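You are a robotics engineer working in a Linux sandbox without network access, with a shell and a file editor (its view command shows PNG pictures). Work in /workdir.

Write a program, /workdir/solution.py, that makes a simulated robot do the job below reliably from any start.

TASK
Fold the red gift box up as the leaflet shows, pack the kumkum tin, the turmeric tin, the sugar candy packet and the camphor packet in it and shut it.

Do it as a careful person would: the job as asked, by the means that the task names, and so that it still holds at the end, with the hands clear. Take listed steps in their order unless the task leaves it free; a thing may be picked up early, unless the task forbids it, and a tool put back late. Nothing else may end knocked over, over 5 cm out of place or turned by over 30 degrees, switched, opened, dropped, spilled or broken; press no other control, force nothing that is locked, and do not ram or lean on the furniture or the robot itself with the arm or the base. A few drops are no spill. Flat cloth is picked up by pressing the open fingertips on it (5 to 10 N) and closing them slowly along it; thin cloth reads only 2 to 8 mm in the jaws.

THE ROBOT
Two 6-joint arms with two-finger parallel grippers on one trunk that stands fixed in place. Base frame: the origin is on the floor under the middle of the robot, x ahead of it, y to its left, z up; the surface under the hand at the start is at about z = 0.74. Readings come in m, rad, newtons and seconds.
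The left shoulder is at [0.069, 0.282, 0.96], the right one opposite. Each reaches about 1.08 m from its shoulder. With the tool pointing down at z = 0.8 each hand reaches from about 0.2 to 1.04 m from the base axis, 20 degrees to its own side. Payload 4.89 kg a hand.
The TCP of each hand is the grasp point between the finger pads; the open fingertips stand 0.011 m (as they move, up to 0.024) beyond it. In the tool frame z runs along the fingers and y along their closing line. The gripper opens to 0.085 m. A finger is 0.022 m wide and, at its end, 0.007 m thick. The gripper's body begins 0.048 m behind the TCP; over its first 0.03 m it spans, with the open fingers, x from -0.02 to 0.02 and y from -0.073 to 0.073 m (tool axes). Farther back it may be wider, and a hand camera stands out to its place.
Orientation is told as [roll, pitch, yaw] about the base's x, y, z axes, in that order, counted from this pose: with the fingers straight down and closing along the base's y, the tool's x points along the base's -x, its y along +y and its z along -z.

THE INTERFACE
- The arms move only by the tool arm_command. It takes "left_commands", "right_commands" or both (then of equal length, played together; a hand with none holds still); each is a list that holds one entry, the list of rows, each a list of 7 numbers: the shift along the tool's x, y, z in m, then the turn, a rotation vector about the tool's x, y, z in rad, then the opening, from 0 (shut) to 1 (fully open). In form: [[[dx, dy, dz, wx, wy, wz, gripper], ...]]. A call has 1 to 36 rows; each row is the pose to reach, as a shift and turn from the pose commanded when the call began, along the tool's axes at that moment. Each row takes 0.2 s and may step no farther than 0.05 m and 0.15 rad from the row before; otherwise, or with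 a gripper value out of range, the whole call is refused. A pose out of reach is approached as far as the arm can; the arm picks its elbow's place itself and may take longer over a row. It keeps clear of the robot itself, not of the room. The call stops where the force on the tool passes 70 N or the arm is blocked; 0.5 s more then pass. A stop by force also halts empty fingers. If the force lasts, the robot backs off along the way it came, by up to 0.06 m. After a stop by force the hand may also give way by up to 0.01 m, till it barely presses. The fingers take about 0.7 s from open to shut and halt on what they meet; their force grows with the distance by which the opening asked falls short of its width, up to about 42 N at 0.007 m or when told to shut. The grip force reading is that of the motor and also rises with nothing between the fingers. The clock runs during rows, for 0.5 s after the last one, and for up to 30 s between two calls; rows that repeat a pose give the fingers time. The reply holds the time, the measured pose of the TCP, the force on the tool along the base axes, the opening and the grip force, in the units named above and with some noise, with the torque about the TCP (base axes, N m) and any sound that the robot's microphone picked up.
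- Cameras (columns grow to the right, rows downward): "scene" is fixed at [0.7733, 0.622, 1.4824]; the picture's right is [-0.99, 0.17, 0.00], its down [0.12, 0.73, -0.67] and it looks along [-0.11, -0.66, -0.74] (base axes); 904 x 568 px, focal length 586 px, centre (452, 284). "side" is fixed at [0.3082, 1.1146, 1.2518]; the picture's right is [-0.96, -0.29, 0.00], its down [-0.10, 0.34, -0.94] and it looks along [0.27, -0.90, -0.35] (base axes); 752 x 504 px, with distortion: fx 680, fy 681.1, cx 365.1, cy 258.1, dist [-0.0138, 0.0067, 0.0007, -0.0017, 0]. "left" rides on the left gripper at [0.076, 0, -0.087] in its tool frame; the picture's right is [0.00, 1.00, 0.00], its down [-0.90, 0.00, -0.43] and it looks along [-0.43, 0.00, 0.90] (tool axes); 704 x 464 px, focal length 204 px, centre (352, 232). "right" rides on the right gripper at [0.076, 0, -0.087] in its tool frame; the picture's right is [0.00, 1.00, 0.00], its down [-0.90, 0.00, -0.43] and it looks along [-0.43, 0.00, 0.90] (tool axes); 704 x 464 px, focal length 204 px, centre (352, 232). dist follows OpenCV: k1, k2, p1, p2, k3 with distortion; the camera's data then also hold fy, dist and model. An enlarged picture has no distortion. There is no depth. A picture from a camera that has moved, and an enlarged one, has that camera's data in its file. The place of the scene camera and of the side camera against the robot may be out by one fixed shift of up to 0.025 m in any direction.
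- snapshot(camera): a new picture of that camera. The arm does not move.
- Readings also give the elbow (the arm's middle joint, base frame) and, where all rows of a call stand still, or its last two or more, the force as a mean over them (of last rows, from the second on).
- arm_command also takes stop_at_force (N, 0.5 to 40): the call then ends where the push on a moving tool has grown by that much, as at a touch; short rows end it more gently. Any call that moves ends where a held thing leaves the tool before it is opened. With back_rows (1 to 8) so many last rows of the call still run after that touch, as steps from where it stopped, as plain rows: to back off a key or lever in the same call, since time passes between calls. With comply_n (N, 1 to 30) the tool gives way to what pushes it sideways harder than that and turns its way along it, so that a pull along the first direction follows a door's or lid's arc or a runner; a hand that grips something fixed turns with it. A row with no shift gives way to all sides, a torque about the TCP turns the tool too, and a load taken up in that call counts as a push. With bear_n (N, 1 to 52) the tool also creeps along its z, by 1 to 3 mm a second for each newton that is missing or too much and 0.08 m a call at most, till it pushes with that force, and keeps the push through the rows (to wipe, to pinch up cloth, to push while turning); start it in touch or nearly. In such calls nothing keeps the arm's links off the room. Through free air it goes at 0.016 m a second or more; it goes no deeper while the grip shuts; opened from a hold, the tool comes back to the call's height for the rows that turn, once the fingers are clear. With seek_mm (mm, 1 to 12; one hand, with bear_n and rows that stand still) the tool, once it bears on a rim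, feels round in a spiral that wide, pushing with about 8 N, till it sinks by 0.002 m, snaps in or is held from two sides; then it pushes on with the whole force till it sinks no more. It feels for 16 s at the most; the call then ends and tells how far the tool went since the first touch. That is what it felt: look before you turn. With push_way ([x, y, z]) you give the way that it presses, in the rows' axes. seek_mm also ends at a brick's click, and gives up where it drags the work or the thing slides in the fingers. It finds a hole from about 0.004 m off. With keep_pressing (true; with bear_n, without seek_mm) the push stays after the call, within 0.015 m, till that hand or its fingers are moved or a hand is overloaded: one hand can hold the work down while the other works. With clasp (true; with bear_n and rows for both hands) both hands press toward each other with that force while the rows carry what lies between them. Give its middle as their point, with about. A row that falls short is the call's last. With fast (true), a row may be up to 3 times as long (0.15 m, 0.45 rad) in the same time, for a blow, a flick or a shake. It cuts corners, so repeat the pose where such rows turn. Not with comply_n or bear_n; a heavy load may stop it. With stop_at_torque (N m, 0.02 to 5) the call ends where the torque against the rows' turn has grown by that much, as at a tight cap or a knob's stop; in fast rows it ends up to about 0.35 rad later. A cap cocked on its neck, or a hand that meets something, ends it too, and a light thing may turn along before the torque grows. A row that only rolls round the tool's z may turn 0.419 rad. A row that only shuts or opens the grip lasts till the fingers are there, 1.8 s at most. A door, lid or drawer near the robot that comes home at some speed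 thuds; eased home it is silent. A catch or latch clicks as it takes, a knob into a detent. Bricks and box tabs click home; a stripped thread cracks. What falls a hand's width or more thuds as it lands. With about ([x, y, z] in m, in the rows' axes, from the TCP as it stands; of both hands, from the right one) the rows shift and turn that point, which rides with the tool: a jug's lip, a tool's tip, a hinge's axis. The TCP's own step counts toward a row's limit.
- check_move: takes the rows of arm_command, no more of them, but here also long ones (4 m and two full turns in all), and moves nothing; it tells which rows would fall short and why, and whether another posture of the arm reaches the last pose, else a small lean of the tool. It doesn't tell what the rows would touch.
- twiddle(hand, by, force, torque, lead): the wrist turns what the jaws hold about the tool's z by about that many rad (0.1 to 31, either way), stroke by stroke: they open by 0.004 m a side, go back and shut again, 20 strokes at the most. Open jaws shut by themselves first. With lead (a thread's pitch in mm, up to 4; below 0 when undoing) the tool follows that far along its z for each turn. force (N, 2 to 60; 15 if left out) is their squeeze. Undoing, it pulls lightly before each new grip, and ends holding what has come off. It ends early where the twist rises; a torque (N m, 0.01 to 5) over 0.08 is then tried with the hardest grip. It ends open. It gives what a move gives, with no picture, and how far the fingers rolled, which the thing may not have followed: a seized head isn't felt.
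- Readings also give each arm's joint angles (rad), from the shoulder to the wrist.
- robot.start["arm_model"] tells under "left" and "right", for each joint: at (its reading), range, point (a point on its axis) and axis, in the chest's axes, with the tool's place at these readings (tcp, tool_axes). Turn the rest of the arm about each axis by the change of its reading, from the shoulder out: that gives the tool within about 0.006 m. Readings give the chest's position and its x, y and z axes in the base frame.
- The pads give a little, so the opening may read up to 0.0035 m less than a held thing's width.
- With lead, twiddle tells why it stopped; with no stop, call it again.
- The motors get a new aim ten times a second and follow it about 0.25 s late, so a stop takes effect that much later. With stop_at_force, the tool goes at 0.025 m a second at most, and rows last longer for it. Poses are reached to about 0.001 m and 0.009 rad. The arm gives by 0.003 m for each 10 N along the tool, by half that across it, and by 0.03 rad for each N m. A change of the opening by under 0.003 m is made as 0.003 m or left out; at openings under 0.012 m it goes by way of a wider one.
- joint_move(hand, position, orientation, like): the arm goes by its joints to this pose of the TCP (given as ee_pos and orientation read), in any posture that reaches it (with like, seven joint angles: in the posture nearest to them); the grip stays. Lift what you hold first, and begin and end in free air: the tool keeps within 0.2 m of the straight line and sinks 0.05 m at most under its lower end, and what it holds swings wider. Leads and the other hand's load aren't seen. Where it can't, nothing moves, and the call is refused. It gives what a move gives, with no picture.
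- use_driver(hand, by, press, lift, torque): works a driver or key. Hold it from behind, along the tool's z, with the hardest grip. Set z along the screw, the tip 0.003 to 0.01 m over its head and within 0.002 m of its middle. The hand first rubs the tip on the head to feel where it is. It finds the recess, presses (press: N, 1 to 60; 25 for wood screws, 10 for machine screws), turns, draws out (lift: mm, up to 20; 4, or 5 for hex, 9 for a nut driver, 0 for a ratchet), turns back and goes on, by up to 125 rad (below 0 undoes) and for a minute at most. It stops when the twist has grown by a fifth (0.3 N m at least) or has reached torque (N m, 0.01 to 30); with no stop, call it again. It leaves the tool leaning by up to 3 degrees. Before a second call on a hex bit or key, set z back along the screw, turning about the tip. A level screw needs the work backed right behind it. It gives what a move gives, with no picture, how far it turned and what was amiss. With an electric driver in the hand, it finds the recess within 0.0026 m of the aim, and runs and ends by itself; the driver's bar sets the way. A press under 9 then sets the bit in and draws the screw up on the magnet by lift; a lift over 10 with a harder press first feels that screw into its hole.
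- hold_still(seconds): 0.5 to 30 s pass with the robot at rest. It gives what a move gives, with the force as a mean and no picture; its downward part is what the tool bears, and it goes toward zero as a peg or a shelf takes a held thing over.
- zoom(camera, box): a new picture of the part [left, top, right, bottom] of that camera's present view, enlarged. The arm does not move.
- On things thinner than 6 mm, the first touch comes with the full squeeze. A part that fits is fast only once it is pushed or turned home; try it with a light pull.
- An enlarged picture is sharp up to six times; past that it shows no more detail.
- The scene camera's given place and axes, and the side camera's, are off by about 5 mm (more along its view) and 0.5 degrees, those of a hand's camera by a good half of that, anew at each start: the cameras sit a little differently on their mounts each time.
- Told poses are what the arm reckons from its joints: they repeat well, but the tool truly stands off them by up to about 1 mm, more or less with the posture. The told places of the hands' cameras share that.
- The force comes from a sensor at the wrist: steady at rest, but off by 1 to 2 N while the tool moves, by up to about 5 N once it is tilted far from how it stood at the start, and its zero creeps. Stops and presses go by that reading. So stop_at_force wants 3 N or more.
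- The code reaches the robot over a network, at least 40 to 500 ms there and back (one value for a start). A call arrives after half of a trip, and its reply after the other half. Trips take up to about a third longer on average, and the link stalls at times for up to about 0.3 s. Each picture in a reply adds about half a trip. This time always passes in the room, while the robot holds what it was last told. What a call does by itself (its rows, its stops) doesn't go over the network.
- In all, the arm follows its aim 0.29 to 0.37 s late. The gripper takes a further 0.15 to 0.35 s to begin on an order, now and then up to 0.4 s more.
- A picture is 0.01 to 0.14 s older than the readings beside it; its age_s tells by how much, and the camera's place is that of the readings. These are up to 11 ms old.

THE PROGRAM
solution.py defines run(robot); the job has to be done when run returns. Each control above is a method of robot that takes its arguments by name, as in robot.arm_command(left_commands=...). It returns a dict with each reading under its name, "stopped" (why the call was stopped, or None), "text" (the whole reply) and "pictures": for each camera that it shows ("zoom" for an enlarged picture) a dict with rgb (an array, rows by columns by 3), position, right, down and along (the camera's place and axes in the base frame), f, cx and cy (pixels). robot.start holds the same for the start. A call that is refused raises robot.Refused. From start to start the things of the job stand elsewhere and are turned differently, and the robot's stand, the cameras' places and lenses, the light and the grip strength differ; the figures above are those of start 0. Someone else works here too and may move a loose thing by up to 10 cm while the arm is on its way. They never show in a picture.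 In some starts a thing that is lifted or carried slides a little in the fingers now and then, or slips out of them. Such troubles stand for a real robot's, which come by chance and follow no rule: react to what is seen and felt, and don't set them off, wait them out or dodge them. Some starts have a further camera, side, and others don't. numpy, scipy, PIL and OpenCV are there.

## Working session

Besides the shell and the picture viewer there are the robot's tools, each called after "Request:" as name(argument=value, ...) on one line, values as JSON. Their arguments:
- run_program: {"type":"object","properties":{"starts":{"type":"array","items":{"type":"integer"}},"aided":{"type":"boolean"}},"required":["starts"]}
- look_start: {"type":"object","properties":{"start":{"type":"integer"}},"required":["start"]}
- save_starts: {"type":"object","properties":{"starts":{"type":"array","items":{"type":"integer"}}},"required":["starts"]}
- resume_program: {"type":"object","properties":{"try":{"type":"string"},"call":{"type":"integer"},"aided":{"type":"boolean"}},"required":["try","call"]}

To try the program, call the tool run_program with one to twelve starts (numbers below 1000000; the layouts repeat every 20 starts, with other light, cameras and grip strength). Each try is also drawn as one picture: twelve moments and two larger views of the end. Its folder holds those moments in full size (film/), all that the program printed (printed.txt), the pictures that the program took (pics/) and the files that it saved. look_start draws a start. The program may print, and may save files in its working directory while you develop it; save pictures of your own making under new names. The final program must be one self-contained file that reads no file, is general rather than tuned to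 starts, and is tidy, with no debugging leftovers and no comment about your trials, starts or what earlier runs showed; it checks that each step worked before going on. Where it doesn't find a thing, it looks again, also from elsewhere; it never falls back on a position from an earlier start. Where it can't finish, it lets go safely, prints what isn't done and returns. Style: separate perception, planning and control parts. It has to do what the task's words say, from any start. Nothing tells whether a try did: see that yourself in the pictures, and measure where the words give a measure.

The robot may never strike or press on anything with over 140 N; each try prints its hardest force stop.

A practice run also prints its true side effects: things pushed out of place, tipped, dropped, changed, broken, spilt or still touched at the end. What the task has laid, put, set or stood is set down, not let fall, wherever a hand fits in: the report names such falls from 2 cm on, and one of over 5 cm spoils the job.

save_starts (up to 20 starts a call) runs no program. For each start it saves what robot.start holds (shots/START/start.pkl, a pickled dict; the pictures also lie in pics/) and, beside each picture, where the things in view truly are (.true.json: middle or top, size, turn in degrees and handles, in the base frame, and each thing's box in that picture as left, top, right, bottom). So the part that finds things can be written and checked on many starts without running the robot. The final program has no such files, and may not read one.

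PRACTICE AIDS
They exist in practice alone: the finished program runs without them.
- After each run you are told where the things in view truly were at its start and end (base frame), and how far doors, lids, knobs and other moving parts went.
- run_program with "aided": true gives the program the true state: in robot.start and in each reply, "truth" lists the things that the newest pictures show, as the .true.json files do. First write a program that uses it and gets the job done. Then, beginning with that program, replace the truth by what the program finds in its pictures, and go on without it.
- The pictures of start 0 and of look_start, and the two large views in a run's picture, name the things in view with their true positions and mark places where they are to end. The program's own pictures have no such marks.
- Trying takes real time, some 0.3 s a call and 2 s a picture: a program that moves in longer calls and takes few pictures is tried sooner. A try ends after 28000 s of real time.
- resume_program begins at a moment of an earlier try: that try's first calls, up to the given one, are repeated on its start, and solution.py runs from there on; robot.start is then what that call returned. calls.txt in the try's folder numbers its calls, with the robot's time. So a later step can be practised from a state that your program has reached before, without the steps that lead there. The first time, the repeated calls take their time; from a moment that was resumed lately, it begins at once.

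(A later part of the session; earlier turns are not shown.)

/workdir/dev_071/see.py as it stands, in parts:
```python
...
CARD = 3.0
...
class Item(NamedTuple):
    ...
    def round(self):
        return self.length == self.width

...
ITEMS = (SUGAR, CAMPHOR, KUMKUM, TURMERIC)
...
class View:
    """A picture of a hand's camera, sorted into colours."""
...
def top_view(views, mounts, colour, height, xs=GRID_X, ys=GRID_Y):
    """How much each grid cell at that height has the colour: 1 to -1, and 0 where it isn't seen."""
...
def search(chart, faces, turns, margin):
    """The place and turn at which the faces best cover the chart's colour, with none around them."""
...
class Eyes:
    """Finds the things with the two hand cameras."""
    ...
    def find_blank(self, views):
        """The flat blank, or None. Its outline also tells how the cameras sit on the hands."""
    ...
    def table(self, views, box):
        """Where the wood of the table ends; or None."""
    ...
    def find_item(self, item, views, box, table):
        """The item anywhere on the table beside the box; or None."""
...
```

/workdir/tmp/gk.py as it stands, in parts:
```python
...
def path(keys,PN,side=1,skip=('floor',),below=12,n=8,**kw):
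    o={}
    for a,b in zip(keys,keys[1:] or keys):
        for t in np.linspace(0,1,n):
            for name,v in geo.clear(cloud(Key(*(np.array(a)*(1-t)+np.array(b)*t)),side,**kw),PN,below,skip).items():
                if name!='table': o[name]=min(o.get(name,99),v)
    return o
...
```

```bash
cd /workdir; ls runs/072_start250007/pics | head -30; cat dev/see.py
```

```text
000_left.json
000_left.png
000_right.json
000_right.png
000_scene.json
000_scene.png
000_side.json
000_side.png
002_left.json
002_left.png
003_right.json
003_right.png
006_left.json
006_left.png
007_right.json
007_right.png
010_left.json
010_left.png
011_right.json
011_right.png
014_left.json
014_left.png
015_right.json
015_right.png
023_left.json
023_left.png
024_right.json
024_right.png
027_left.json
027_left.png


# ---------------------------------------------------------------- the things

CARD = 3.0
HALF_X, HALF_Y, WALL = 93.3, 56.3, 55.3
LID, FLAP, SIDE = 109.4, 49.0, 115.2


def both_halves(*corners):
    return [*corners, *[(-x, y) for x, y in reversed(corners)]]


def blank_panels():
    """name: (parent, a point on the crease, its axis, outline), as they lie in the flat blank."""
    panels = {
        "floor": (None, (0, 0), (1, 0), both_halves((93.3, -56.3), (93.3, 56.3))),
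        "front": ("floor", (0, -56.3), (-1, 0), both_halves((9, -111.3), (90, -111.3), (90, -56.3))),
        "back": ("floor", (0, 56.3), (1, 0), both_halves((90, 56.3), (90, 111.6))),
        "lid": ("back", (0, 111.6), (1, 0), both_halves((82, 111.6), (82, 221))),
        "flap": ("lid", (0, 221), (1, 0), both_halves((77.5, 221), (77.5, 250), (72, 264), (57, 270))),
    }
    ear = [(90, 58.8), (138, 58.8), (138, 94.3), (117, 107.8), (90, 109.8)]
    wing = [(82, 114), (92, 117), (102, 124), (115, 140), (128, 162), (128, 198), (82, 214)]
    for side, s in (("right", 1), ("left", -1)):
        for name, parent, outline in (
                ("front ear", "front", [(x, -y) for x, y in ear]), ("back ear", "back", ear), ("wing", "lid", wing),
                ("outer", "floor", [(93.3, -57), (148.3, -57), (148.3, 57), (93.3, 57)]),
                ("top", f"{side} outer", [(148.3, -53.5), (155.2, -53.5), (155.2, 53.5), (148.3, 53.5)]),
                ("inner", f"{side} top", [(155.2, -53.5), (208.5, -51), (208.5, 51), (155.2, 53.5)])):
            panels[f"{side} {name}"] = (parent, (s * outline[0][0], 0), (0, -s), [(s * x, y) for x, y in outline])
    return panels


PANELS = blank_panels()
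MOST = {"front": 95, "lid": 90, "left outer": 90, "right outer": 90}      # angles past which creases can't come to rest


def box_faces(state, eye=None):
    """The panels' outlines in the base frame; state holds x, y, yaw and the creases' angles.
    With eye, each is the face of the card that is seen from there."""
    poses, faces = {None: (spin(0, 0, state["yaw"]), np.array([state["x"], state["y"], TABLE + CARD / 2]))}, {}
    for name, (parent, point, axis, outline) in PANELS.items():
        axes, origin = poses[parent]
        fold, point = spin(*(state.get(name, 0.0) * np.array([*axis, 0]))), np.array([*point, 0])
        axes, origin = poses[name] = axes @ fold, origin + axes @ (point - fold @ point)
        faces[name] = np.array(outline) @ axes[:, :2].T + origin
        if eye is not None:
            faces[name] += axes[:, 2] * np.sign((eye - origin) @ axes[:, 2]) * CARD / 2
    return faces


class Table(NamedTuple):
    """The x of the table's near edge, and the y of its right end, where it stands against a wall."""
    edge: float
    end: float


class Item(NamedTuple):
    name: str
    colour: str
    length: float
    width: float
    height: float

    @property
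    def round(self):
        return self.length == self.width

    def faces(self, state, eye=None):
        """A tin may be lying on its side; then its top faces the way of its yaw."""
        rim = np.array([(cos(a), sin(a)) for a in range(0, 360, 15)] if self.round else
                       [(1, 1), (-1, 1), (-1, -1), (1, -1)]) * [self.length / 2, self.width / 2]
        axes = spin(0, 0, state["yaw"]) @ spin(0, 90 * state.get("lying", 0), 0)
        middle = np.array([state["x"], state["y"], TABLE + state.get("z", 0.0) + self.tallness(state) / 2])
        foot, top = (middle + rim @ axes[:, :2].T + end * self.height / 2 * axes[:, 2] for end in (-1, 1))
        faces = {i: np.array([foot[i - 1], foot[i], top[i], top[i - 1]]) for i in range(len(rim))}
        return {"top": top, "foot": foot, **faces}

    def top(self, state, eye=None):
        return {"top": self.faces(state)["top"]}

    def tallness(self, state):
        return self.length if state.get("lying") else self.height

    def footprint(self, state):
        rim = self.faces(state)["top"][:, :2]
        return np.linspace(rim, np.roll(rim, 1, 0), 9).reshape(-1, 2)


SUGAR = Item("sugar candy packet", "white", 75, 48, 24)
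CAMPHOR = Item("camphor packet", "green", 52, 38, 22)
KUMKUM = Item("kumkum tin", "crimson", 43, 43, 24)
TURMERIC = Item("turmeric tin", "yellow", 43, 43, 24)
ITEMS = (SUGAR, CAMPHOR, KUMKUM, TURMERIC)


# ---------------------------------------------------------------- perception

MOUNT = ("right", "down", "along", "pitch", "pan", "roll")
GRID = 3.0
GRID_X, GRID_Y = np.arange(120, 1200, GRID), np.arange(-690, 750, GRID)


def without_print(colour):
    return cv2.morphologyEx(colour, cv2.MORPH_CLOSE, cv2.getStructuringElement(cv2.MORPH_ELLIPSE, (9, 9)))


class View:
    """A picture of a hand's camera, sorted into colours."""

    def __init__(self, hand, picture):
        self.hand = hand
        self.place = 1000 * np.array(picture["position"])
        self.axes = np.array([picture["right"], picture["down"], picture["along"]])
        self.f, self.centre = picture["f"], np.array([picture["cx"], picture["cy"]]) - 0.5
        r, g, b = cv2.split(cv2.GaussianBlur(picture["rgb"].astype(np.float32), (0, 0), 0.7))
        self.shape = r.shape
        warm = (r - b > 0.25 * r) & (g - b > 0.25 * (r - b)) & (g - b < 0.5 * (r - b))
        light = np.median(r[warm]) if warm.any() else 130.0
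        pale, hue = (b - 0.62 * r) / (r + 10), (g - b) / (np.abs(r - b) + 8)
        brown = np.median(hue[warm]) if warm.any() else 0.32
        self.colours = {name: np.clip(5 * score, -1, 1) for name, score in {
            "red": (0.67 * r - 2 * g + b - 3) / (r + 10),
            "crimson": np.minimum(2.4 * (0.62 * brown - hue), 2 * (r - 1.2 * g - 3) / (r + 10)),
            "yellow": np.minimum(g - 0.55 * r - 0.45 * b - 2, r - 0.95 * g) * 2 / (r + 10),
            "green": (g - 0.98 * r - 2) / (g + 10),
            "white": np.minimum(pale, (b - 0.7 * light) / light),
            "wood": np.minimum.reduce([-pale + 0.12, (2 * g - b - 0.67 * r) / (r + 10),
                                       (0.55 * r + 0.45 * b - g) * 2 / (r + 10)]),
        }.items()}
        self.colours.update(crimson=without_print(self.colours["crimson"]), gold=np.clip(hue, 0, 0.6), blue=b)
        self.ratios = (g + 1) / (r + 3), (b + 1) / (g + 2)
        dark = (np.maximum(r, g) < 0.62 * light) & (np.abs(r - g) < 0.16 * r + 2) & (b > 0.55 * r)
        dark = cv2.morphologyEx(dark.astype(np.uint8), cv2.MORPH_OPEN, np.ones((7, 7)))
        self.hidden = cv2.dilate(dark, np.ones((9, 9))).astype(np.float32)

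    def project(self, points, state):
        """Pixels of base points; state holds how the camera sits off its told place."""
        mount = [state.get((self.hand, part), 0.0) for part in MOUNT]
        seen = ((points - self.place) @ self.axes.T - mount[:3]) @ spin(*mount[3:])
        return self.centre + self.f * seen[..., :2] / np.maximum(seen[..., 2:], 1.0)

    def sample(self, image, pixels, outside):
        return cv2.remap(image, pixels.astype(np.float32), None, cv2.INTER_LINEAR, borderValue=outside)

    def silhouette(self, faces, state):
        mask = np.zeros(self.shape, np.float32)
        for face in faces.values():
            cv2.fillPoly(mask, [np.int32(np.clip(self.project(face, state), -3e4, 3e4) * 16)], 1, shift=4)
        return mask

    def behind(self, faces, state):
        """This view without what the faces cover."""
        view = copy.copy(self)
        view.hidden = np.maximum(self.hidden, cv2.dilate(self.silhouette(faces, state), np.ones((5, 5))))
        return view

    def into_box(self, box, mounts):
        """This view of the box's inside alone, with the colours as they look in the red light there."""
        view, (green, blue) = copy.copy(self), self.ratios
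        rim = {"rim": np.array([(*Frame(box["x"], box["y"], box["yaw"]).point(x, y), TABLE + CARD + WALL)
                                for x, y in both_halves((84, -54), (84, 54))])}
        view.hidden = 1 - cv2.erode(self.silhouette(rim, mounts), np.ones((5, 5)))
        view.colours = {**self.colours, **{name: without_print(np.clip(8 * score, -1, 1)) for name, score in {
            "white": np.minimum.reduce([green - 0.55, blue - 0.55, 1.05 - green]),
            "yellow": np.minimum(green - 0.35, 0.4 - blue),
            "green": green - 0.95}.items()}}
        return view

    def whitened(self, faces, state):
        """This view with white taken to be as bright as the faces are."""
        view, blue = copy.copy(self), self.colours["blue"]
        bright = blue[self.silhouette(faces, state) > 0]
        if len(bright):
            view.colours = {"white": np.clip(5 * (blue / np.float32(np.percentile(bright, 60) + 1) - 0.72), -1, 1)}
        return view


def top_view(views, mounts, colour, height, xs=GRID_X, ys=GRID_Y):
    """How much each grid cell at that height has the colour: 1 to -1, and 0 where it isn't seen."""
    cells = np.stack(np.broadcast_arrays(xs[:, None], ys, TABLE + height), -1)
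    total, count = 0, 0
    for view in views:
        pixels = view.project(cells, mounts)
        seen = 1 - view.sample(view.hidden, pixels, 1)
        total, count = total + seen * view.sample(view.colours[colour], pixels, 0), count + seen
    return total / np.maximum(count, 1)


def search(chart, faces, turns, margin):
    """The place and turn at which the faces best cover the chart's colour, with none around them."""
    best = (-2.0, None)
    for yaw in turns:
        outlines = [face[:, 1::-1] / GRID for face in faces({"x": 0, "y": 0, "yaw": yaw}).values()]
        half = int(max(np.abs(outline).max() for outline in outlines) + margin / GRID + 2)
        inside = np.zeros((2 * half + 1,) * 2, np.uint8)
        for outline in outlines:
            cv2.fillPoly(inside, [np.int32((outline + half) * 16)], 1, shift=4)
        around = (cv2.distanceTransform(1 - inside, cv2.DIST_L2, 3) <= margin / GRID) & (inside == 0)
        match = cv2.filter2D(chart, -1, np.float32(inside / inside.sum() - around / around.sum()) / 2,
                             borderType=cv2.BORDER_CONSTANT)
        i, j = np.unravel_index(match.argmax(), match.shape)
        if match[i, j] > best[0]:
            best = (float(match[i, j]), {"x": GRID_X[i], "y": GRID_Y[j], "yaw": float(yaw)})
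    return best


def sweep(views, faces, colour, guess, choices):
    """Tries the values that choices lists for each entry in turn, and keeps those that cover most of the colour.
    What the views don't tell stays as guessed."""
    evidence = [view.colours[colour] * (1 - view.hidden) for view in views]

    def cover(state):
        return sum(cv2.mean(seen * view.silhouette(faces(state, view.place), state))[0]
                   for view, seen in zip(views, evidence))

    state = dict(guess)
    for name, values in choices:
        scores = np.array([cover({**state, name: value}) for value in values])
        state[name] = float(values[np.argmax(scores / (abs(scores.max()) + 1e-9) - 4e-5 * np.abs(values - guess[name]))])
    return state


def find_ring(views, mounts, near, height, reach):
    """How clear the gold ring on the kumkum tin's lid is, and its place, within reach of a place."""
    steps = np.arange(-reach - 22.0, reach + 23.0)
    gold = top_view(views, mounts, "gold", height, near["x"] + steps, near["y"] + steps)
    i, j = np.mgrid[-22:23, -22:23]
    radius, sector = np.hypot(i, j), (np.arctan2(i, j) * 3 / math.pi + 6).astype(int) % 6
    ring, field = np.exp(-((radius - 18.3) / 1.2) ** 2), (radius > 11) & (radius < 15.5)

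    def mean(image, weights):
        return cv2.filter2D(image, -1, np.float32(weights / weights.sum()))[22:-22, 22:-22]

    lines = cv2.morphologyEx(gold, cv2.MORPH_TOPHAT, cv2.getStructuringElement(cv2.MORPH_ELLIPSE, (9, 9)))
    contrast = np.sort([mean(lines, ring * (sector == k)) - mean(lines, field * (sector == k)) for k in range(6)], 0)
    match = contrast[1:4].mean(0) - np.maximum(mean(gold, field) - 0.28, 0)
    i, j = np.unravel_index(match.argmax(), match.shape)
    return float(match[i, j]), {"x": near["x"] + i - reach, "y": near["y"] + j - reach, "yaw": 0.0}


class Outline:
    """Points on the border of a model as one view shows it, and where the colour really ends there."""

    def __init__(self, view, faces, state, colour, span):
        self.view, self.faces = view, faces
        shapes = faces(state, view.place)
        mask = view.silhouette(shapes, state)
        self.unit = max(1.0, 0.8 * view.f / np.linalg.norm(np.vstack(list(shapes.values())).mean(0) - view.place))
        first, second, share, names, offset = [], [], [], [], 0
        for name, shape in shapes.items():
            pixels = view.project(shape, state)
            for i in range(len(shape)):
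                n = int(np.clip(np.linalg.norm(pixels[i] - pixels[i - 1]) / 3, 1, 40))
                first += [offset + i] * n
                second += [offset + (i - 1) % len(shape)] * n
                share += list((np.arange(n) + 0.5) / n)
                names += [name] * n
            offset += len(shape)
        self.first, self.second, self.share = np.array(first), np.array(second), np.array(share)[:, None]
        corners = view.project(np.vstack(list(shapes.values())), state)
        normal = (corners[self.first] - corners[self.second])[:, ::-1] * [1, -1]
        normal /= np.linalg.norm(normal, axis=1, keepdims=True) + 1e-9
        pixels = self.pixels(state)

        def across(image, steps, outside=0):
            return view.sample(image, pixels[:, None] + normal[:, None] * np.array(steps)[:, None], outside)

        normal *= np.sign(across(mask, [-2.0]) - across(mask, [2.0]))
        steps = np.arange(-span * self.unit, span * self.unit + 0.1, 0.5)
        border = (across(mask, [1.5, 2.5, 4.0]).max(1) < 0.5) & (across(mask, [-1.5, -3.0]).min(1) > 0.5)
        keep = border & (across(view.hidden, steps, 1).max(1) < 0.5)
        profile = across(view.colours[colour], steps)
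        last = np.cumsum(profile, 1).argmax(1).clip(0, len(steps) - 2)
        before, after = (profile[np.arange(len(last)), last + i] for i in (0, 1))
        self.found = ((before > 0) & (after <= 0))[keep]
        edge = steps[last] + 0.5 * before / np.maximum(before - after, 1e-6)
        self.edge, self.normal = (pixels + normal * edge[:, None])[keep], normal[keep]
        self.first, self.second, self.share = self.first[keep], self.second[keep], self.share[keep]
        self.names = np.array(names, object)[keep]

    def pixels(self, state):
        corners = np.vstack(list(self.faces(state, self.view.place).values()))
        return self.view.project(corners[self.first] * self.share + corners[self.second] * (1 - self.share), state)

    def misses(self, state):
        miss = ((self.pixels(state) - self.edge) * self.normal).sum(1) / self.unit + state.get("blur", 0.0)
        return np.where(self.found, miss, 99.0)


def fit(views, faces, colour, guess, spread, spans=(14, 9, 5, 4)):
    """Adjusts the entries of guess that spread names till the model's border lies on the colour's.
    Returns the state, and for each face whether its border points were met."""
    spread = {**spread, "blur": 0.5}
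    names, scale = list(spread), np.array(list(spread.values()), float)
    start = np.array([guess.get(name, 0.0) for name in names])
    values = start.copy()

    def state(values):
        return {**guess, **dict(zip(names, values))}

    def misses(values):
        return np.concatenate([outline.misses(state(values)) for outline in outlines])

    for span in spans:
        outlines = [Outline(view, faces, state(values), colour, span) for view in views]
        miss, origin = misses(values), values
        slope = np.array([(misses(values + 0.02 * step) - miss) / 0.02 for step in np.diag(scale)]).T
        for _ in range(6):
            weight = 0.3 / (1 + ((miss + slope @ ((values - origin) / scale)) / (span / 5)) ** 2)
            values = origin - scale * np.linalg.solve((slope.T * weight) @ slope + np.eye(len(scale)),
                                                      (slope.T * weight) @ miss + (origin - start) / scale)
    result = state(values)
    del result["blur"]
    return result, Support(np.concatenate([outline.names for outline in outlines]), np.abs(misses(values)) < 1.5)


class Support(NamedTuple):
    names: np.ndarray
    met: np.ndarray

    def share(self, *faces):
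        """The part of the faces' visible border (of all, if none is named) that the picture bears out."""
        met = self.met[[name in faces for name in self.names]] if faces and len(self.met) else self.met
        return met.sum() / max(len(met), 8)


class Eyes:
    """Finds the things with the two hand cameras."""

    def __init__(self, robot):
        self.robot = robot
        self.mounts = {}

    def view(self, hand):
        return View(hand, self.robot.snapshot(camera=hand)["pictures"][hand])

    def closer(self, view, near, radius):
        """An enlarged picture of a place, from a camera that still stands as in view."""
        around = np.array([near["x"], near["y"], TABLE + 15]) + radius * np.vstack([view.axes[:2], -view.axes[:2]])
        pixels = np.clip(view.project(around, self.mounts), 0, view.shape[::-1]).astype(int)
        if np.ptp(pixels, axis=0).min() < 16:
            return view
        picture = self.robot.zoom(camera=view.hand, box=[*pixels.min(0).tolist(), *pixels.max(0).tolist()])
        return View(view.hand, picture["pictures"]["zoom"])

    def find_blank(self, views):
        """The flat blank, or None. Its outline also tells how the cameras sit on the hands."""
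        score, guess = search(top_view(views, self.mounts, "red", CARD), box_faces, range(0, 360, 5), 20)
        mounts = {(hand, part): size for hand in HANDS for part, size in zip(MOUNT, (2.5, 2.5, 2.5, 0.3, 0.3, 0.3))}
        state, support = fit(views, box_faces, "red", guess, {"x": 20, "y": 20, "yaw": 5, **mounts})
        if score < 0.5 or support.share() < 0.65:
            return None
        self.mounts = {name: state[name] for name in mounts}
        return self._own(state)

    def table(self, views, box):
        """Where the wood of the table ends; or None."""
        views = [view.behind(box_faces(box), self.mounts) for view in views]
        wood = top_view(views, self.mounts, "wood", 0)
        near = wood[GRID_X < box["x"] + 30][:, np.abs(GRID_Y) < 480]
        step = np.where(near[4:] * near[:-4] != 0, near[4:] - near[:-4], 0).sum(1)
        i = 3 + step[3:-4].argmax()
        edge = float(np.average(GRID_X[i - 1:i + 6], weights=step[i - 3:i + 4].clip(1e-6)))
        rows = np.abs(GRID_X - edge - 200) < 180
        blue = top_view(views, self.mounts, "blue", 0)[rows]
        across = (wood[rows] - 0.8 * (blue > 1.8 * np.median(blue[blue > 0])))[:, GRID_Y < -450].sum(0)
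        return Table(edge, float(GRID_Y[np.cumsum(across).argmin()])) if step[i] > 100 else None

    def box(self, views, last, creases=()):
        """The box near where it was last, with the named creases measured anew; or None."""
        state = {**self.mounts, **last}
        place = [(name, last[name] + np.arange(-half, half + 1, step))
                 for name, half, step in (("x", 120, 8), ("y", 120, 8), ("yaw", 45, 5))]
        angles = [(name, np.minimum(last.get(name, 0.0) + np.arange(-135, 91, 7.5), MOST.get(name, 180)))
                  for name in creases]
        for choices in (angles, 2 * place + angles + place):
            guess = sweep(views, box_faces, "red", {**dict.fromkeys(creases, 0.0), **state}, choices)
            spread = {"x": 6, "y": 6, "yaw": 2, **dict.fromkeys(creases, 4),
                      **{name: 2 for name in ("front", "back", "lid") if last.get(name) and name not in creases}}
            if last.get("back") and "lid" not in spread:
                spread["lid"] = 3
            found, support = fit(views, box_faces, "red", guess, spread, spans=(8, 5, 4, 3))
            if support.share() > 0.55:
                return self._own(found)
        return None

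    def item(self, item, views, near, reach=20):
        """The item, measured near a place; or None."""
        if item is KUMKUM:
            score, state = find_ring(views, self.mounts, near, near.get("z", 0.0) + item.height, reach)
            return {**near, **state} if score > 0.075 else None
        guess, faces = {**self.mounts, **near}, item.faces
        if item.colour == "white":
            # White card in the shade looks like anything else, so only the top is used.
            views, faces = [view.whitened(item.top(near), guess) for view in views], item.top
        state, support = fit(views, faces, item.colour, guess, {"x": 8, "y": 8, "yaw": 8}, spans=(9, 5, 4, 3))
        return self._own(state) if support.share() > 0.45 else None

    def lying(self, tin, views, near):
        """The tin, if it lies on its side near a place; or None."""
        place = [(name, near[name] + np.arange(-24, 25, 4)) for name in "xy"]
        fits = []
        for lying, turns in ((0, []), (1, [("yaw", np.arange(0, 180, 15))])):
            guess = sweep(views, tin.faces, tin.colour, {**self.mounts, **near, "lying": lying}, 2 * (place + turns))
            fits.append(fit(views, tin.faces, tin.colour, guess, {"x": 8, "y": 8, "yaw": 8}, spans=(9, 5, 4, 3)))
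        (_, standing), (state, support) = fits
        return self._own(state) if support.share() > max(0.65, standing.share() + 0.15) else None

    def print_on(self, tin, view, near):
        """How much the colour varies on that end of a lying tin which its yaw points to."""
        state, _ = fit([view], tin.faces, tin.colour, {**self.mounts, **near}, {"x": 8, "y": 8, "yaw": 8}, spans=(9, 5, 4, 3))
        rim = tin.top(state)["top"]
        disc = np.linspace(rim.mean(0), rim, 20)[:18]
        return view.sample(view.ratios[0], view.project(disc, state), 0).std()

    def find_item(self, item, views, box, table):
        """The item anywhere on the table beside the box; or None."""
        views = [view.behind(box_faces(box), self.mounts) for view in views]
        colour = top_view(views, self.mounts, item.colour, 0.8 * item.height)
        wood = top_view(views, self.mounts, "wood", 0)
        chart = np.float32(np.where(colour > -0.6, colour + 0.6, -np.clip(wood + 0.3, -0.5, 1)) * (colour != 0))
        chart[(np.abs(GRID_X[:, None] - table.edge - 300) > 300) | (GRID_Y < table.end)] = 0
        for _ in range(4):
            score, guess = search(chart, item.faces, [0] if item.round else range(0, 180, 15), 18)
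            if score < 0.55:
                return None
            state = guess if item is KUMKUM else self.item(item, views, guess)
            state = state or item.round and self.lying(item, views, guess)
            if state:
                return state
            chart[np.hypot(GRID_X[:, None] - guess["x"], GRID_Y - guess["y"]) < 50] = 0
        return None

    def packed(self, item, views, box):
        """The item on the floor of the open box; or None."""
        views = [view.into_box(box, self.mounts) for view in views]
        if item is KUMKUM:
            return self.item(item, views, {"x": box["x"], "y": box["y"], "z": CARD}, 70)
        chart = top_view(views, self.mounts, item.colour, CARD + item.height)
        score, guess = search(chart, item.top, [0] if item.round else range(0, 180, 6), 8)
        if score < 0.42:
            return None
        guess["z"] = CARD
        return self.item(item, views, guess) or guess

    @staticmethod
    def _own(state):
        return {name: float(value) for name, value in state.items() if isinstance(name, str)}
```

```bash
cd /workdir; cat > tmp/sv.py <<'E'
import sys,glob,json,os
for f in ('core','see','plan'): exec(open(f'/workdir/dev/{f}.py').read())
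np.set_printoptions(precision=1, suppress=True)
d=sys.argv[1]
F=[f for f in sorted(glob.glob(d+'/pics/*.json')) if 'true' not in f and not os.path.basename(f).startswith('000') and ('left' in f or 'right' in f)]
V=[]
for f in F[:8]:
    j=json.load(open(f)); V.append(View('left' if 'left' in f else 'right',{**j,'rgb':np.ascontiguousarray(cv2.imread(f[:-4]+'png')[...,::-1])}))
E=Eyes(None)
for k in (4,6,8):
    views=V[k-4:k]
    score, guess = search(top_view(views, E.mounts, "red", CARD), box_faces, range(0, 360, 5), 20)
    box=E.find_blank(views); print(k,round(score,2),guess,box)
    if box:
        t=E.table(views,box); print(t)
        if t:
            for it in ITEMS: print('  ',it.name,E.find_item(it,views,box,t))
ims=[cv2.imread(f[:-4]+'png') for f in F[:4]]
cv2.imwrite('tmp/sv.png',np.vstack([np.hstack(ims[:2]),np.hstack(ims[2:])]))
E
python3 tmp/sv.py runs/072_start250007
```

```text
4 0.7 {'x': np.float64(513.0), 'y': np.float64(-123.0), 'yaw': 225.0} {'x': 515.6523337988474, 'y': -124.47057298018571, 'yaw': 224.7619090930709}
Table(edge=376.8933602624463, end=-558.0)
   sugar candy packet {'x': 524.9892715573556, 'y': -382.7102951559147, 'yaw': 142.53375596125738}
   camphor packet {'x': 625.0320864978111, 'y': -424.8133428377405, 'yaw': 99.91983895035266}
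   kumkum tin None
   turmeric tin None
6 0.72 {'x': np.float64(516.0), 'y': np.float64(-126.0), 'yaw': 225.0} {'x': 516.0427286353538, 'y': -124.3991788780168, 'yaw': 224.55719960751716}
Table(edge=377.14592222407646, end=-558.0)
   sugar candy packet {'x': 524.1131824508145, 'y': -382.2036301702618, 'yaw': 142.46302159755064}
   camphor packet {'x': 624.2541247893481, 'y': -424.6016037297495, 'yaw': 100.23998962632028}
   kumkum tin None
   turmeric tin None
8 0.73 {'x': np.float64(516.0), 'y': np.float64(-123.0), 'yaw': 225.0} {'x': 515.012704318875, 'y': -123.73992167637422, 'yaw': 224.53969953632972}
Table(edge=375.61006544565123, end=-660.0)
   sugar candy packet {'x': 523.461786827736, 'y': -382.58675627849925, 'yaw': 142.536195542825}
   camphor packet {'x': 622.7633355925306, 'y': -424.5431219493802, 'yaw': 100.08861145264663}
   kumkum tin {'x': np.float64(732.0), 'y': np.float64(234.0), 'yaw': 0.0}
   turmeric tin None
```

View /workdir/tmp/sv.png

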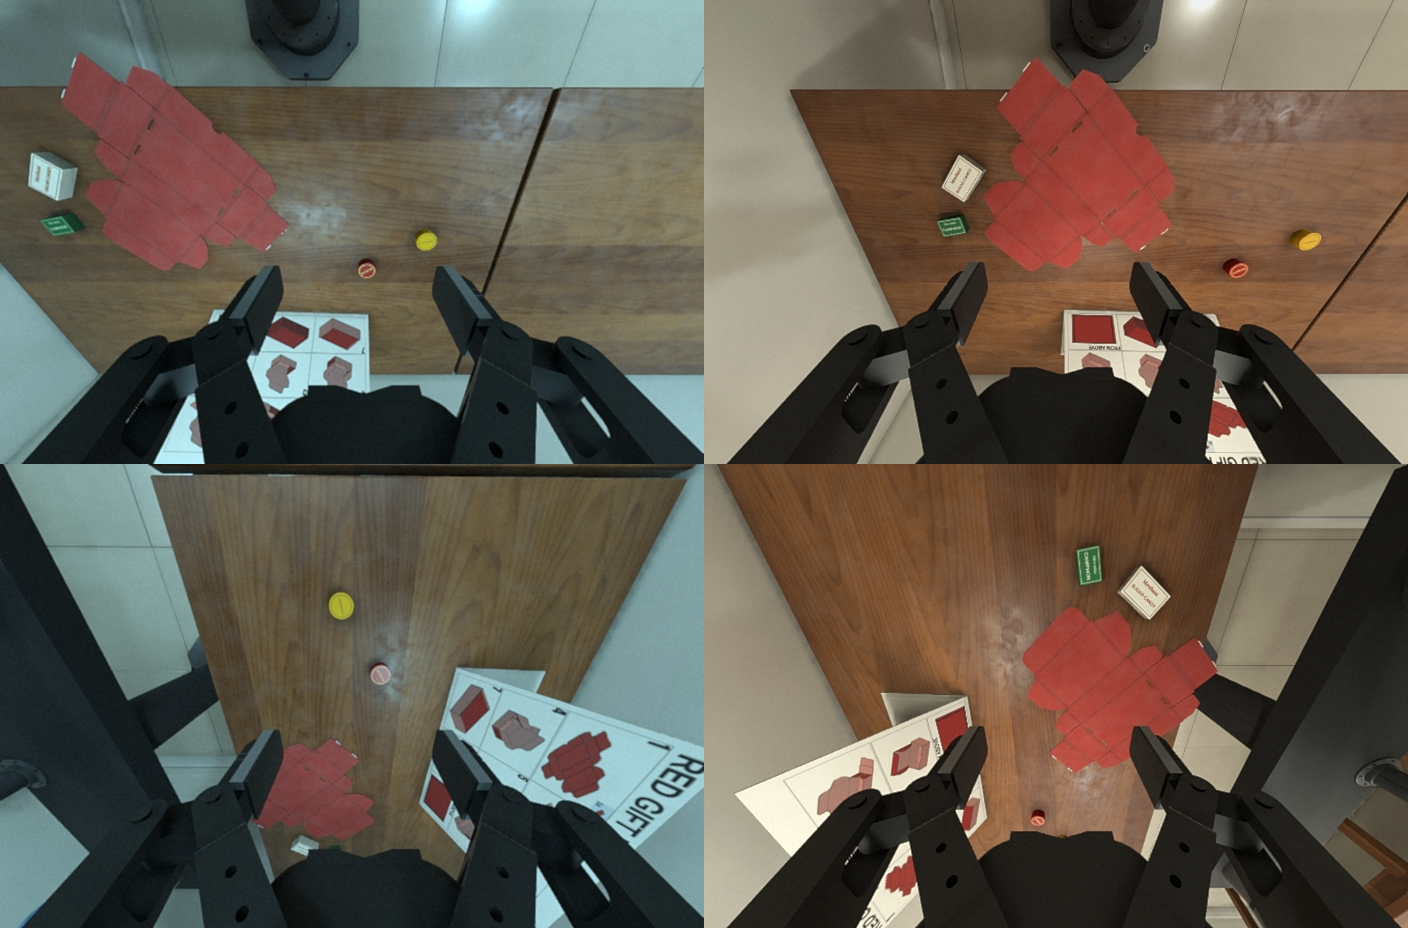

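```bash
cd /workdir; ls shots | wc -l; ls -d runs/*/pics | wc -l; ls tmp/*.py | tr '\n' ' '; cat > tmp/cast.py <<'E'
import sys,glob,json,os,re
import numpy as np, cv2
np.set_printoptions(precision=2, suppress=True, linewidth=200)
def patch(j,img,xs,ys,z):
    P=np.stack(np.broadcast_arrays(xs[:,None],ys,z),-1).reshape(-1,3)-1000*np.array(j['position'])
    c=P@np.array([j['right'],j['down'],j['along']]).T; px=(np.array([j['cx'],j['cy']])+j['f']*c[:,:2]/c[:,2:]).astype(int)
    ok=(px[:,0]>=0)&(px[:,0]<img.shape[1])&(px[:,1]>=0)&(px[:,1]<260)
    return img[px[ok,1],px[ok,0]].astype(float)
seen={}
for d in sorted(glob.glob('runs/*_start*')):
    s=int(d.split('start')[1])
    if s in seen or not os.path.exists(d+'/pics/002_left.json') or not os.path.exists(d+'/pics/003_right.json'): continue
    j=json.load(open(d+'/pics/002_left.json'))
    if abs(j['position'][1]-.2)>.01: continue
    seen[s]=d
R=[]
for s,d in seen.items():
    for n in ('002_left','003_right'):
        j=json.load(open(f'{d}/pics/{n}.json')); img=cv2.GaussianBlur(cv2.imread(f'{d}/pics/{n}.png')[...,::-1],(0,0),1.5)
        t=patch(j,img,np.arange(540,760,5.),np.arange(-500,500,5.),740.)
        red=(t[:,1]-t[:,2])<0.12*(t[:,0]-t[:,2])
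        w=np.median(t[~red],0); rd=np.median(t[red],0)
        top=img[:50].reshape(-1,3).astype(float); top=top[top.sum(1)>np.percentile(top.sum(1),40)]; fl=np.median(top,0)
        R.append([s,n[4]=='r',*w,*fl,*rd])
R=np.array(R); np.save('tmp/cast.npy',R)
print(len(R))
for name,k in (('wood',2),('floor',5),('red',8)):
    c=R[:,k:k+3]; print(name,'r',np.percentile(c[:,0],[0,5,50,95,100]),'g/r',np.percentile(c[:,1]/c[:,0],[0,5,50,95,100]),'b/r',np.percentile(c[:,2]/c[:,0],[0,5,50,95,100]))
for name,k in (('wood',2),('red',8)):
    c=R[:,k:k+3]/R[:,5:8]; print(name,'/floor g/r',np.percentile(c[:,1]/c[:,0],[0,5,50,95,100]),'b/r',np.percentile(c[:,2]/c[:,0],[0,5,50,95,100]))
c=R[:,8:11]/R[:,2:5]; print('red/wood g/r',np.percentile(c[:,1]/c[:,0],[0,5,50,95,100]),'b/r',np.percentile(c[:,2]/c[:,0],[0,5,50,95,100]))
o=np.argsort(R[:,3]/R[:,2]); print(R[o[:4]]); print(R[o[-6:]])
E
python3 tmp/cast.py
```

```text
20
173
tmp/chk.py tmp/col.py tmp/col2.py tmp/dist.py tmp/fb.py tmp/fromfinal.py tmp/g2.py tmp/g3.py tmp/gk.py tmp/h1a.py tmp/ly.py tmp/ov.py tmp/pin.py tmp/pk.py tmp/r2.py tmp/reach.py tmp/replay.py tmp/res.py tmp/s1.py tmp/s2.py tmp/s3.py tmp/s4.py tmp/s5.py tmp/s6.py tmp/sv.py tmp/t1.py tmp/t2.py tmp/t3.py tmp/t4.py tmp/t5.py tmp/t6.py tmp/t7.py tmp/t8.py tmp/t9.py tmp/v1.py tmp/v2.py tmp/v3.py tmp/w1.py tmp/wall.py tmp/wall2.py tmp/x1.py 208
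wood r [ 94. 104. 129. 165. 188.] g/r [0.56 0.62 0.68 0.73 0.93] b/r [0.38 0.41 0.49 0.58 0.76]
floor r [109.   137.   173.   221.65 254.  ] g/r [0.54 0.88 0.93 0.99 1.26] b/r [0.47 0.73 0.81 0.9  1.25]
red r [133.   144.35 177.   214.65 254.  ] g/r [0.36 0.39 0.41 0.45 0.57] b/r [0.29 0.32 0.36 0.41 0.56]
wood /floor g/r [0.65 0.69 0.73 0.77 1.25] b/r [0.51 0.53 0.6  0.69 1.1 ]
red /floor g/r [0.41 0.43 0.44 0.46 0.78] b/r [0.39 0.42 0.44 0.47 0.82]
red/wood g/r [0.55 0.58 0.61 0.64 0.67] b/r [0.63 0.66 0.74 0.82 0.85]
[[ 35.   1. 141.  79.  55. 173. 150. 118. 178.  65.  51.]
 [ 29.   0. 174. 104.  66. 208. 175. 141. 240.  88.  71.]
 [ 53.   0. 120.  72.  48. 124. 109.  87. 173.  68.  54.]
 [100.   1. 153.  92.  63. 166. 135. 110. 205.  74.  59.]]
[[    32.      1.    125.     94.     73.    152.    145.    127.    175.     76.     66.]
 [    60.      1.    154.    117.     93.    216.    214.    188.    204.     93.     84.]
 [    27.      0.    172.    131.     97.    181.    180.    162.    228.    106.     93.]
 [    12.      1.    142.    110.     89.    225.    225.    209.    196.     89.     82.]
 [    76.      1.    131.    102.     76.    144.    149.    134.    174.     81.     72.]
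 [250007.      0.    106.     99.     81.    145.    182.    181.    139.     79.     78.]]
```

Request:
save_starts(starts=[250000,250001,250002,250003,250004,250005,250006,250007,250008,250009,250010,250011,250012,250013,250014,250015,250016,250017,250018,250019])

```text
shots/250000: start.pkl, pics/000_scene.true.json, pics/000_right.true.json, pics/000_left.true.json, pics/000_side.true.json
shots/250001: start.pkl, pics/000_scene.true.json, pics/000_right.true.json, pics/000_left.true.json, pics/000_side.true.json
shots/250002: start.pkl, pics/000_scene.true.json, pics/000_right.true.json, pics/000_left.true.json, pics/000_side.true.json
shots/250003: start.pkl, pics/000_scene.true.json, pics/000_right.true.json, pics/000_left.true.json, pics/000_side.true.json
shots/250004: start.pkl, pics/000_scene.true.json, pics/000_right.true.json, pics/000_left.true.json, pics/000_side.true.json
shots/250005: start.pkl, pics/000_scene.true.json, pics/000_right.true.json, pics/000_left.true.json, pics/000_side.true.json
shots/250006: start.pkl, pics/000_scene.true.json, pics/000_right.true.json, pics/000_left.true.json, pics/000_side.true.json
shots/250007: start.pkl, pics/000_scene.true.json, pics/000_right.true.json, pics/000_left.true.json, pics/000_side.true.json
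shots/250008: start.pkl, pics/000_scene.true.json, pics/000_right.true.json, pics/000_left.true.json, pics/000_side.true.json
shots/250009: start.pkl, pics/000_scene.true.json, pics/000_right.true.json, pics/000_left.true.json, pics/000_side.true.json
shots/250010: start.pkl, pics/000_scene.true.json, pics/000_right.true.json, pics/000_left.true.json, pics/000_side.true.json
shots/250011: start.pkl, pics/000_scene.true.json, pics/000_right.true.json, pics/000_left.true.json, pics/000_side.true.json
shots/250012: start.pkl, pics/000_scene.true.json, pics/000_right.true.json, pics/000_left.true.json, pics/000_side.true.json
shots/250013: start.pkl, pics/000_scene.true.json, pics/000_right.true.json, pics/000_left.true.json, pics/000_side.true.json
shots/250014: start.pkl, pics/000_scene.true.json, pics/000_right.true.json, pics/000_left.true.json, pics/000_side.true.json
shots/250015: start.pkl, pics/000_scene.true.json, pics/000_right.true.json, pics/000_left.true.json, pics/000_side.true.json
shots/250016: start.pkl, pics/000_scene.true.json, pics/000_right.true.json, pics/000_left.true.json, pics/000_side.true.json
shots/250017: start.pkl, pics/000_scene.true.json, pics/000_right.true.json, pics/000_left.true.json, pics/000_side.true.json
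shots/250018: start.pkl, pics/000_scene.true.json, pics/000_right.true.json, pics/000_left.true.json, pics/000_side.true.json
shots/250019: start.pkl, pics/000_scene.true.json, pics/000_right.true.json, pics/000_left.true.json, pics/000_side.true.json
```

```bash
cd /workdir; python3 -c "
import numpy as np; np.set_printoptions(precision=2,suppress=True,linewidth=200)
R=np.load('tmp/cast.npy'); R=R[R[:,0]>1000]; print(np.c_[R[:,:3],R[:,3]/R[:,2],R[:,4]/R[:,2]])"; ls shots/250007 shots/250007/pics; cat tmp/replay.py
```

```text
[[123455.        0.       99.        0.65      0.42]
 [123455.        1.      141.        0.72      0.56]
 [250007.        0.      106.        0.93      0.76]
 [250007.        1.      129.        0.71      0.5 ]
 [ 31405.        0.      117.        0.69      0.5 ]
 [ 31405.        1.      132.        0.67      0.48]
 [ 31419.        0.      148.        0.7       0.49]
 [ 31419.        1.      143.        0.72      0.52]
 [  4713.        0.      127.        0.65      0.42]
 [  4713.        1.      126.        0.66      0.48]
 [ 55512.        0.      114.        0.68      0.46]
 [ 55512.        1.       97.        0.72      0.57]
 [ 60214.        0.      120.        0.69      0.49]
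 [ 60214.        1.      128.        0.68      0.5 ]
 [700004.        0.      114.        0.61      0.39]
 [700004.        1.      117.        0.62      0.43]
 [777000.        0.      115.        0.65      0.43]
 [777000.        1.      131.        0.69      0.51]
 [ 88126.        0.      127.        0.65      0.46]
 [ 88126.        1.      129.        0.72      0.57]
 [ 90909.        0.      117.        0.62      0.4 ]
 [ 90909.        1.      144.        0.68      0.51]
 [999008.        0.      118.        0.63      0.42]
 [999008.        1.       96.        0.71      0.55]]
shots/250007:
pics
start.pkl

shots/250007/pics:
000_left.json
000_left.png
000_left.true.json
000_right.json
000_right.png
000_right.true.json
000_scene.json
000_scene.png
000_scene.true.json
000_side.json
000_side.png
000_side.true.json
"""replay recorded Eyes calls: python3 tmp/replay.py 'runs/046*' method[,method] [-v]"""
import sys,time,glob,pickle,json,os
for f in ('core','see','plan'): exec(open(f'/workdir/dev/{f}.py').read())
np.set_printoptions(precision=1,suppress=True,linewidth=200)
SH = {'front': 'f', 'back': 'b', 'lid': 'lid', 'flap': 'tuck'}
for _s in ('left', 'right'):
    for _k, _v in {'front ear': 'fe', 'back ear': 'be', 'outer': 'o', 'top': 't', 'inner': 'i', 'wing': 'w'}.items(): SH[f'{_s} {_k}'] = _s[0] + _v
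IT={i.name:i for i in ITEMS}; _idx={}
def picture(d,tag):
    if d not in _idx: _idx[d]=[(f,json.load(open(f))) for f in sorted(glob.glob(d+'/pics/*.json')) if 'true' not in f]
    c=[(f,j) for f,j in _idx[d] if abs(j['f']-tag[1])<.5 and np.abs(np.array(j['position'])-tag[3]).max()<3e-4]
    for f,j in c:
        rgb=cv2.imread(f[:-4]+'png')[...,::-1]
        if int(rgb[::16,::16].sum())==tag[4]: return {**j,'rgb':np.ascontiguousarray(rgb),'file':f}
    raise KeyError(tag)
def args(d,r):
    out=[]
    for k,x in r['a']:
        if k=='views':
            V=[]
            for t in x: p=picture(d,t); v=View(t[0],p); v.rgb=p['rgb']; v.file=p['file']; V.append(v)
            out.append(V)
        elif k=='table' or r['m']=='find_item' and isinstance(x,float): out.append(Table(*x) if k=='table' else Table(x,-690))
        else: out.append(IT[x] if k=='item' else {IT[n]:s for n,s in x.items()} if k=='packed' else x)
    return out
def overlay(v,faces,st,k=1.5):
    im=cv2.resize(v.rgb[...,::-1],None,fx=k,fy=k,interpolation=cv2.INTER_CUBIC)
    for f in faces(st,v.place).values(): cv2.polylines(im,[np.int32((v.project(f,st)*k+(k-1)/2)*16)],True,(255,255,0),1,cv2.LINE_AA,4)
    return im
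def records(pat,methods):
    for d in sorted(glob.glob(pat)):
        if os.path.exists(d+'/records.pkl'):
            for r in pickle.load(open(d+'/records.pkl','rb')):
                if r['m'] in methods: yield d,r
def tstate(t): return {'x':t['centre'][0]*1000,'y':t['centre'][1]*1000,'yaw':t['yaw']}
def judge(d,r):
    a=args(d,r); E=Eyes(None); E.mounts=r['mounts']; E.share=0; t0=time.time(); o=getattr(E,r['m'].replace('table_edge','table'))(*a); dt=time.time()-t0
    tag=f"{d[5:]}[{r['n']}] {r['m']} {E.share:.2f} {getattr(E,'score',0):.2f}"
    if r['m'].startswith('table'): return 50,f'{tag} {o}'
    name=a[0].name if isinstance(a[0],Item) else 'red gift box'
    if not o: return 99,f'{tag} {name[:3]} None'
    if name not in r['truth']: return 0,f'{tag} {name[:3]} {o}'
    t=tstate(r['truth'][name]); b=Frame(*tstate(r['truth']['red gift box']).values()); e=b.local(place_of(o))-b.local(place_of(t))
    dy=0 if name.endswith('tin') else wrap(o['yaw']-t['yaw'],180); bad=max(np.abs(e).max(),abs(dy)*(2 if name[0]=='r' else .5)); s=''
    if r['m']=='box':
        for n in (a[2] if len(a)>2 else ()): s+=f" {SH[n]}={o[n]:.0f}({r['ang'].get(SH[n],0):.0f})"; bad=max(bad,abs(o[n]-r['ang'].get(SH[n],0))/4)
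        s=' '+''.join(v.hand[0] for v in a[1-1])+s
    return bad,f'{tag} {name[:3]} {e} {dy:.1f}{s} {dt:.1f}s'
if __name__=='__main__':
    from multiprocessing import Pool
    lim=float(sys.argv[3]) if len(sys.argv)>3 else 2.5; cv2.setNumThreads(1)
    R=list(records(sys.argv[1],sys.argv[2].split(',')))
    if len(sys.argv)>4: R=[(d,r) for d,r in R if eval(sys.argv[4])]
    with Pool(2) as p: res=p.starmap(judge,R)
    for bad,s in res:
        if bad>=lim: print(s)
    b=np.array([x[0] for x in res]); print(len(b),'cases; error quantiles',np.quantile(b,[.5,.9,.99]),'none',(b==99).sum())
```

Request:
save_starts(starts=[310000,310001,310002,310003,310004,310005,310006,310007,310008,310009,310010,310011,310012,310013,310014,310015,310016,310017,310018,310019])

```text
shots/310000: start.pkl, pics/000_scene.true.json, pics/000_right.true.json, pics/000_left.true.json, pics/000_side.true.json
shots/310001: start.pkl, pics/000_scene.true.json, pics/000_right.true.json, pics/000_left.true.json, pics/000_side.true.json
shots/310002: start.pkl, pics/000_scene.true.json, pics/000_right.true.json, pics/000_left.true.json, pics/000_side.true.json
shots/310003: start.pkl, pics/000_scene.true.json, pics/000_right.true.json, pics/000_left.true.json, pics/000_side.true.json
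shots/310004: start.pkl, pics/000_scene.true.json, pics/000_right.true.json, pics/000_left.true.json, pics/000_side.true.json
shots/310005: start.pkl, pics/000_scene.true.json, pics/000_right.true.json, pics/000_left.true.json, pics/000_side.true.json
shots/310006: start.pkl, pics/000_scene.true.json, pics/000_right.true.json, pics/000_left.true.json, pics/000_side.true.json
shots/310007: start.pkl, pics/000_scene.true.json, pics/000_right.true.json, pics/000_left.true.json, pics/000_side.true.json
shots/310008: start.pkl, pics/000_scene.true.json, pics/000_right.true.json, pics/000_left.true.json, pics/000_side.true.json
shots/310009: start.pkl, pics/000_scene.true.json, pics/000_right.true.json, pics/000_left.true.json, pics/000_side.true.json
shots/310010: start.pkl, pics/000_scene.true.json, pics/000_right.true.json, pics/000_left.true.json, pics/000_side.true.json
shots/310011: start.pkl, pics/000_scene.true.json, pics/000_right.true.json, pics/000_left.true.json, pics/000_side.true.json
shots/310012: start.pkl, pics/000_scene.true.json, pics/000_right.true.json, pics/000_left.true.json, pics/000_side.true.json
shots/310013: start.pkl, pics/000_scene.true.json, pics/000_right.true.json, pics/000_left.true.json, pics/000_side.true.json
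shots/310014: start.pkl, pics/000_scene.true.json, pics/000_right.true.json, pics/000_left.true.json, pics/000_side.true.json
shots/310015: start.pkl, pics/000_scene.true.json, pics/000_right.true.json, pics/000_left.true.json, pics/000_side.true.json
shots/310016: start.pkl, pics/000_scene.true.json, pics/000_right.true.json, pics/000_left.true.json, pics/000_side.true.json
shots/310017: start.pkl, pics/000_scene.true.json, pics/000_right.true.json, pics/000_left.true.json, pics/000_side.true.json
shots/310018: start.pkl, pics/000_scene.true.json, pics/000_right.true.json, pics/000_left.true.json, pics/000_side.true.json
shots/310019: start.pkl, pics/000_scene.true.json, pics/000_right.true.json, pics/000_left.true.json, pics/000_side.true.json
```

Request:
save_starts(starts=[5200,5201,5202,5203,5204,5205,5206,5207,5208,5209,5210,5211,5212,5213,5214,5215,5216,5217,5218,5219])

```text
shots/5200: start.pkl, pics/000_scene.true.json, pics/000_right.true.json, pics/000_left.true.json, pics/000_side.true.json
shots/5201: start.pkl, pics/000_scene.true.json, pics/000_right.true.json, pics/000_left.true.json, pics/000_side.true.json
shots/5202: start.pkl, pics/000_scene.true.json, pics/000_right.true.json, pics/000_left.true.json, pics/000_side.true.json
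shots/5203: start.pkl, pics/000_scene.true.json, pics/000_right.true.json, pics/000_left.true.json, pics/000_side.true.json
shots/5204: start.pkl, pics/000_scene.true.json, pics/000_right.true.json, pics/000_left.true.json, pics/000_side.true.json
shots/5205: start.pkl, pics/000_scene.true.json, pics/000_right.true.json, pics/000_left.true.json, pics/000_side.true.json
shots/5206: start.pkl, pics/000_scene.true.json, pics/000_right.true.json, pics/000_left.true.json, pics/000_side.true.json
shots/5207: start.pkl, pics/000_scene.true.json, pics/000_right.true.json, pics/000_left.true.json, pics/000_side.true.json
shots/5208: start.pkl, pics/000_scene.true.json, pics/000_right.true.json, pics/000_left.true.json, pics/000_side.true.json
shots/5209: start.pkl, pics/000_scene.true.json, pics/000_right.true.json, pics/000_left.true.json, pics/000_side.true.json
shots/5210: start.pkl, pics/000_scene.true.json, pics/000_right.true.json, pics/000_left.true.json, pics/000_side.true.json
shots/5211: start.pkl, pics/000_scene.true.json, pics/000_right.true.json, pics/000_left.true.json, pics/000_side.true.json
shots/5212: start.pkl, pics/000_scene.true.json, pics/000_right.true.json, pics/000_left.true.json, pics/000_side.true.json
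shots/5213: start.pkl, pics/000_scene.true.json, pics/000_right.true.json, pics/000_left.true.json, pics/000_side.true.json
shots/5214: start.pkl, pics/000_scene.true.json, pics/000_right.true.json, pics/000_left.true.json, pics/000_side.true.json
shots/5215: start.pkl, pics/000_scene.true.json, pics/000_right.true.json, pics/000_left.true.json, pics/000_side.true.json
shots/5216: start.pkl, pics/000_scene.true.json, pics/000_right.true.json, pics/000_left.true.json, pics/000_side.true.json
shots/5217: start.pkl, pics/000_scene.true.json, pics/000_right.true.json, pics/000_left.true.json, pics/000_side.true.json
shots/5218: start.pkl, pics/000_scene.true.json, pics/000_right.true.json, pics/000_left.true.json, pics/000_side.true.json
shots/5219: start.pkl, pics/000_scene.true.json, pics/000_right.true.json, pics/000_left.true.json, pics/000_side.true.json
```

Request:
save_starts(starts=[840020,840021,840022,840023,840024,840025,840026,840027,840028,840029,840030,840031,840032,840033,840034,840035,840036,840037,840038,840039])

```text
shots/840020: start.pkl, pics/000_scene.true.json, pics/000_right.true.json, pics/000_left.true.json, pics/000_side.true.json
shots/840021: start.pkl, pics/000_scene.true.json, pics/000_right.true.json, pics/000_left.true.json, pics/000_side.true.json
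shots/840022: start.pkl, pics/000_scene.true.json, pics/000_right.true.json, pics/000_left.true.json, pics/000_side.true.json
shots/840023: start.pkl, pics/000_scene.true.json, pics/000_right.true.json, pics/000_left.true.json, pics/000_side.true.json
shots/840024: start.pkl, pics/000_scene.true.json, pics/000_right.true.json, pics/000_left.true.json, pics/000_side.true.json
shots/840025: start.pkl, pics/000_scene.true.json, pics/000_right.true.json, pics/000_left.true.json, pics/000_side.true.json
shots/840026: start.pkl, pics/000_scene.true.json, pics/000_right.true.json, pics/000_left.true.json, pics/000_side.true.json
shots/840027: start.pkl, pics/000_scene.true.json, pics/000_right.true.json, pics/000_left.true.json, pics/000_side.true.json
shots/840028: start.pkl, pics/000_scene.true.json, pics/000_right.true.json, pics/000_left.true.json, pics/000_side.true.json
shots/840029: start.pkl, pics/000_scene.true.json, pics/000_right.true.json, pics/000_left.true.json, pics/000_side.true.json
shots/840030: start.pkl, pics/000_scene.true.json, pics/000_right.true.json, pics/000_left.true.json, pics/000_side.true.json
shots/840031: start.pkl, pics/000_scene.true.json, pics/000_right.true.json, pics/000_left.true.json, pics/000_side.true.json
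shots/840032: start.pkl, pics/000_scene.true.json, pics/000_right.true.json, pics/000_left.true.json, pics/000_side.true.json
shots/840033: start.pkl, pics/000_scene.true.json, pics/000_right.true.json, pics/000_left.true.json, pics/000_side.true.json
shots/840034: start.pkl, pics/000_scene.true.json, pics/000_right.true.json, pics/000_left.true.json, pics/000_side.true.json
shots/840035: start.pkl, pics/000_scene.true.json, pics/000_right.true.json, pics/000_left.true.json, pics/000_side.true.json
shots/840036: start.pkl, pics/000_scene.true.json, pics/000_right.true.json, pics/000_left.true.json, pics/000_side.true.json
shots/840037: start.pkl, pics/000_scene.true.json, pics/000_right.true.json, pics/000_left.true.json, pics/000_side.true.json
shots/840038: start.pkl, pics/000_scene.true.json, pics/000_right.true.json, pics/000_left.true.json, pics/000_side.true.json
shots/840039: start.pkl, pics/000_scene.true.json, pics/000_right.true.json, pics/000_left.true.json, pics/000_side.true.json
```

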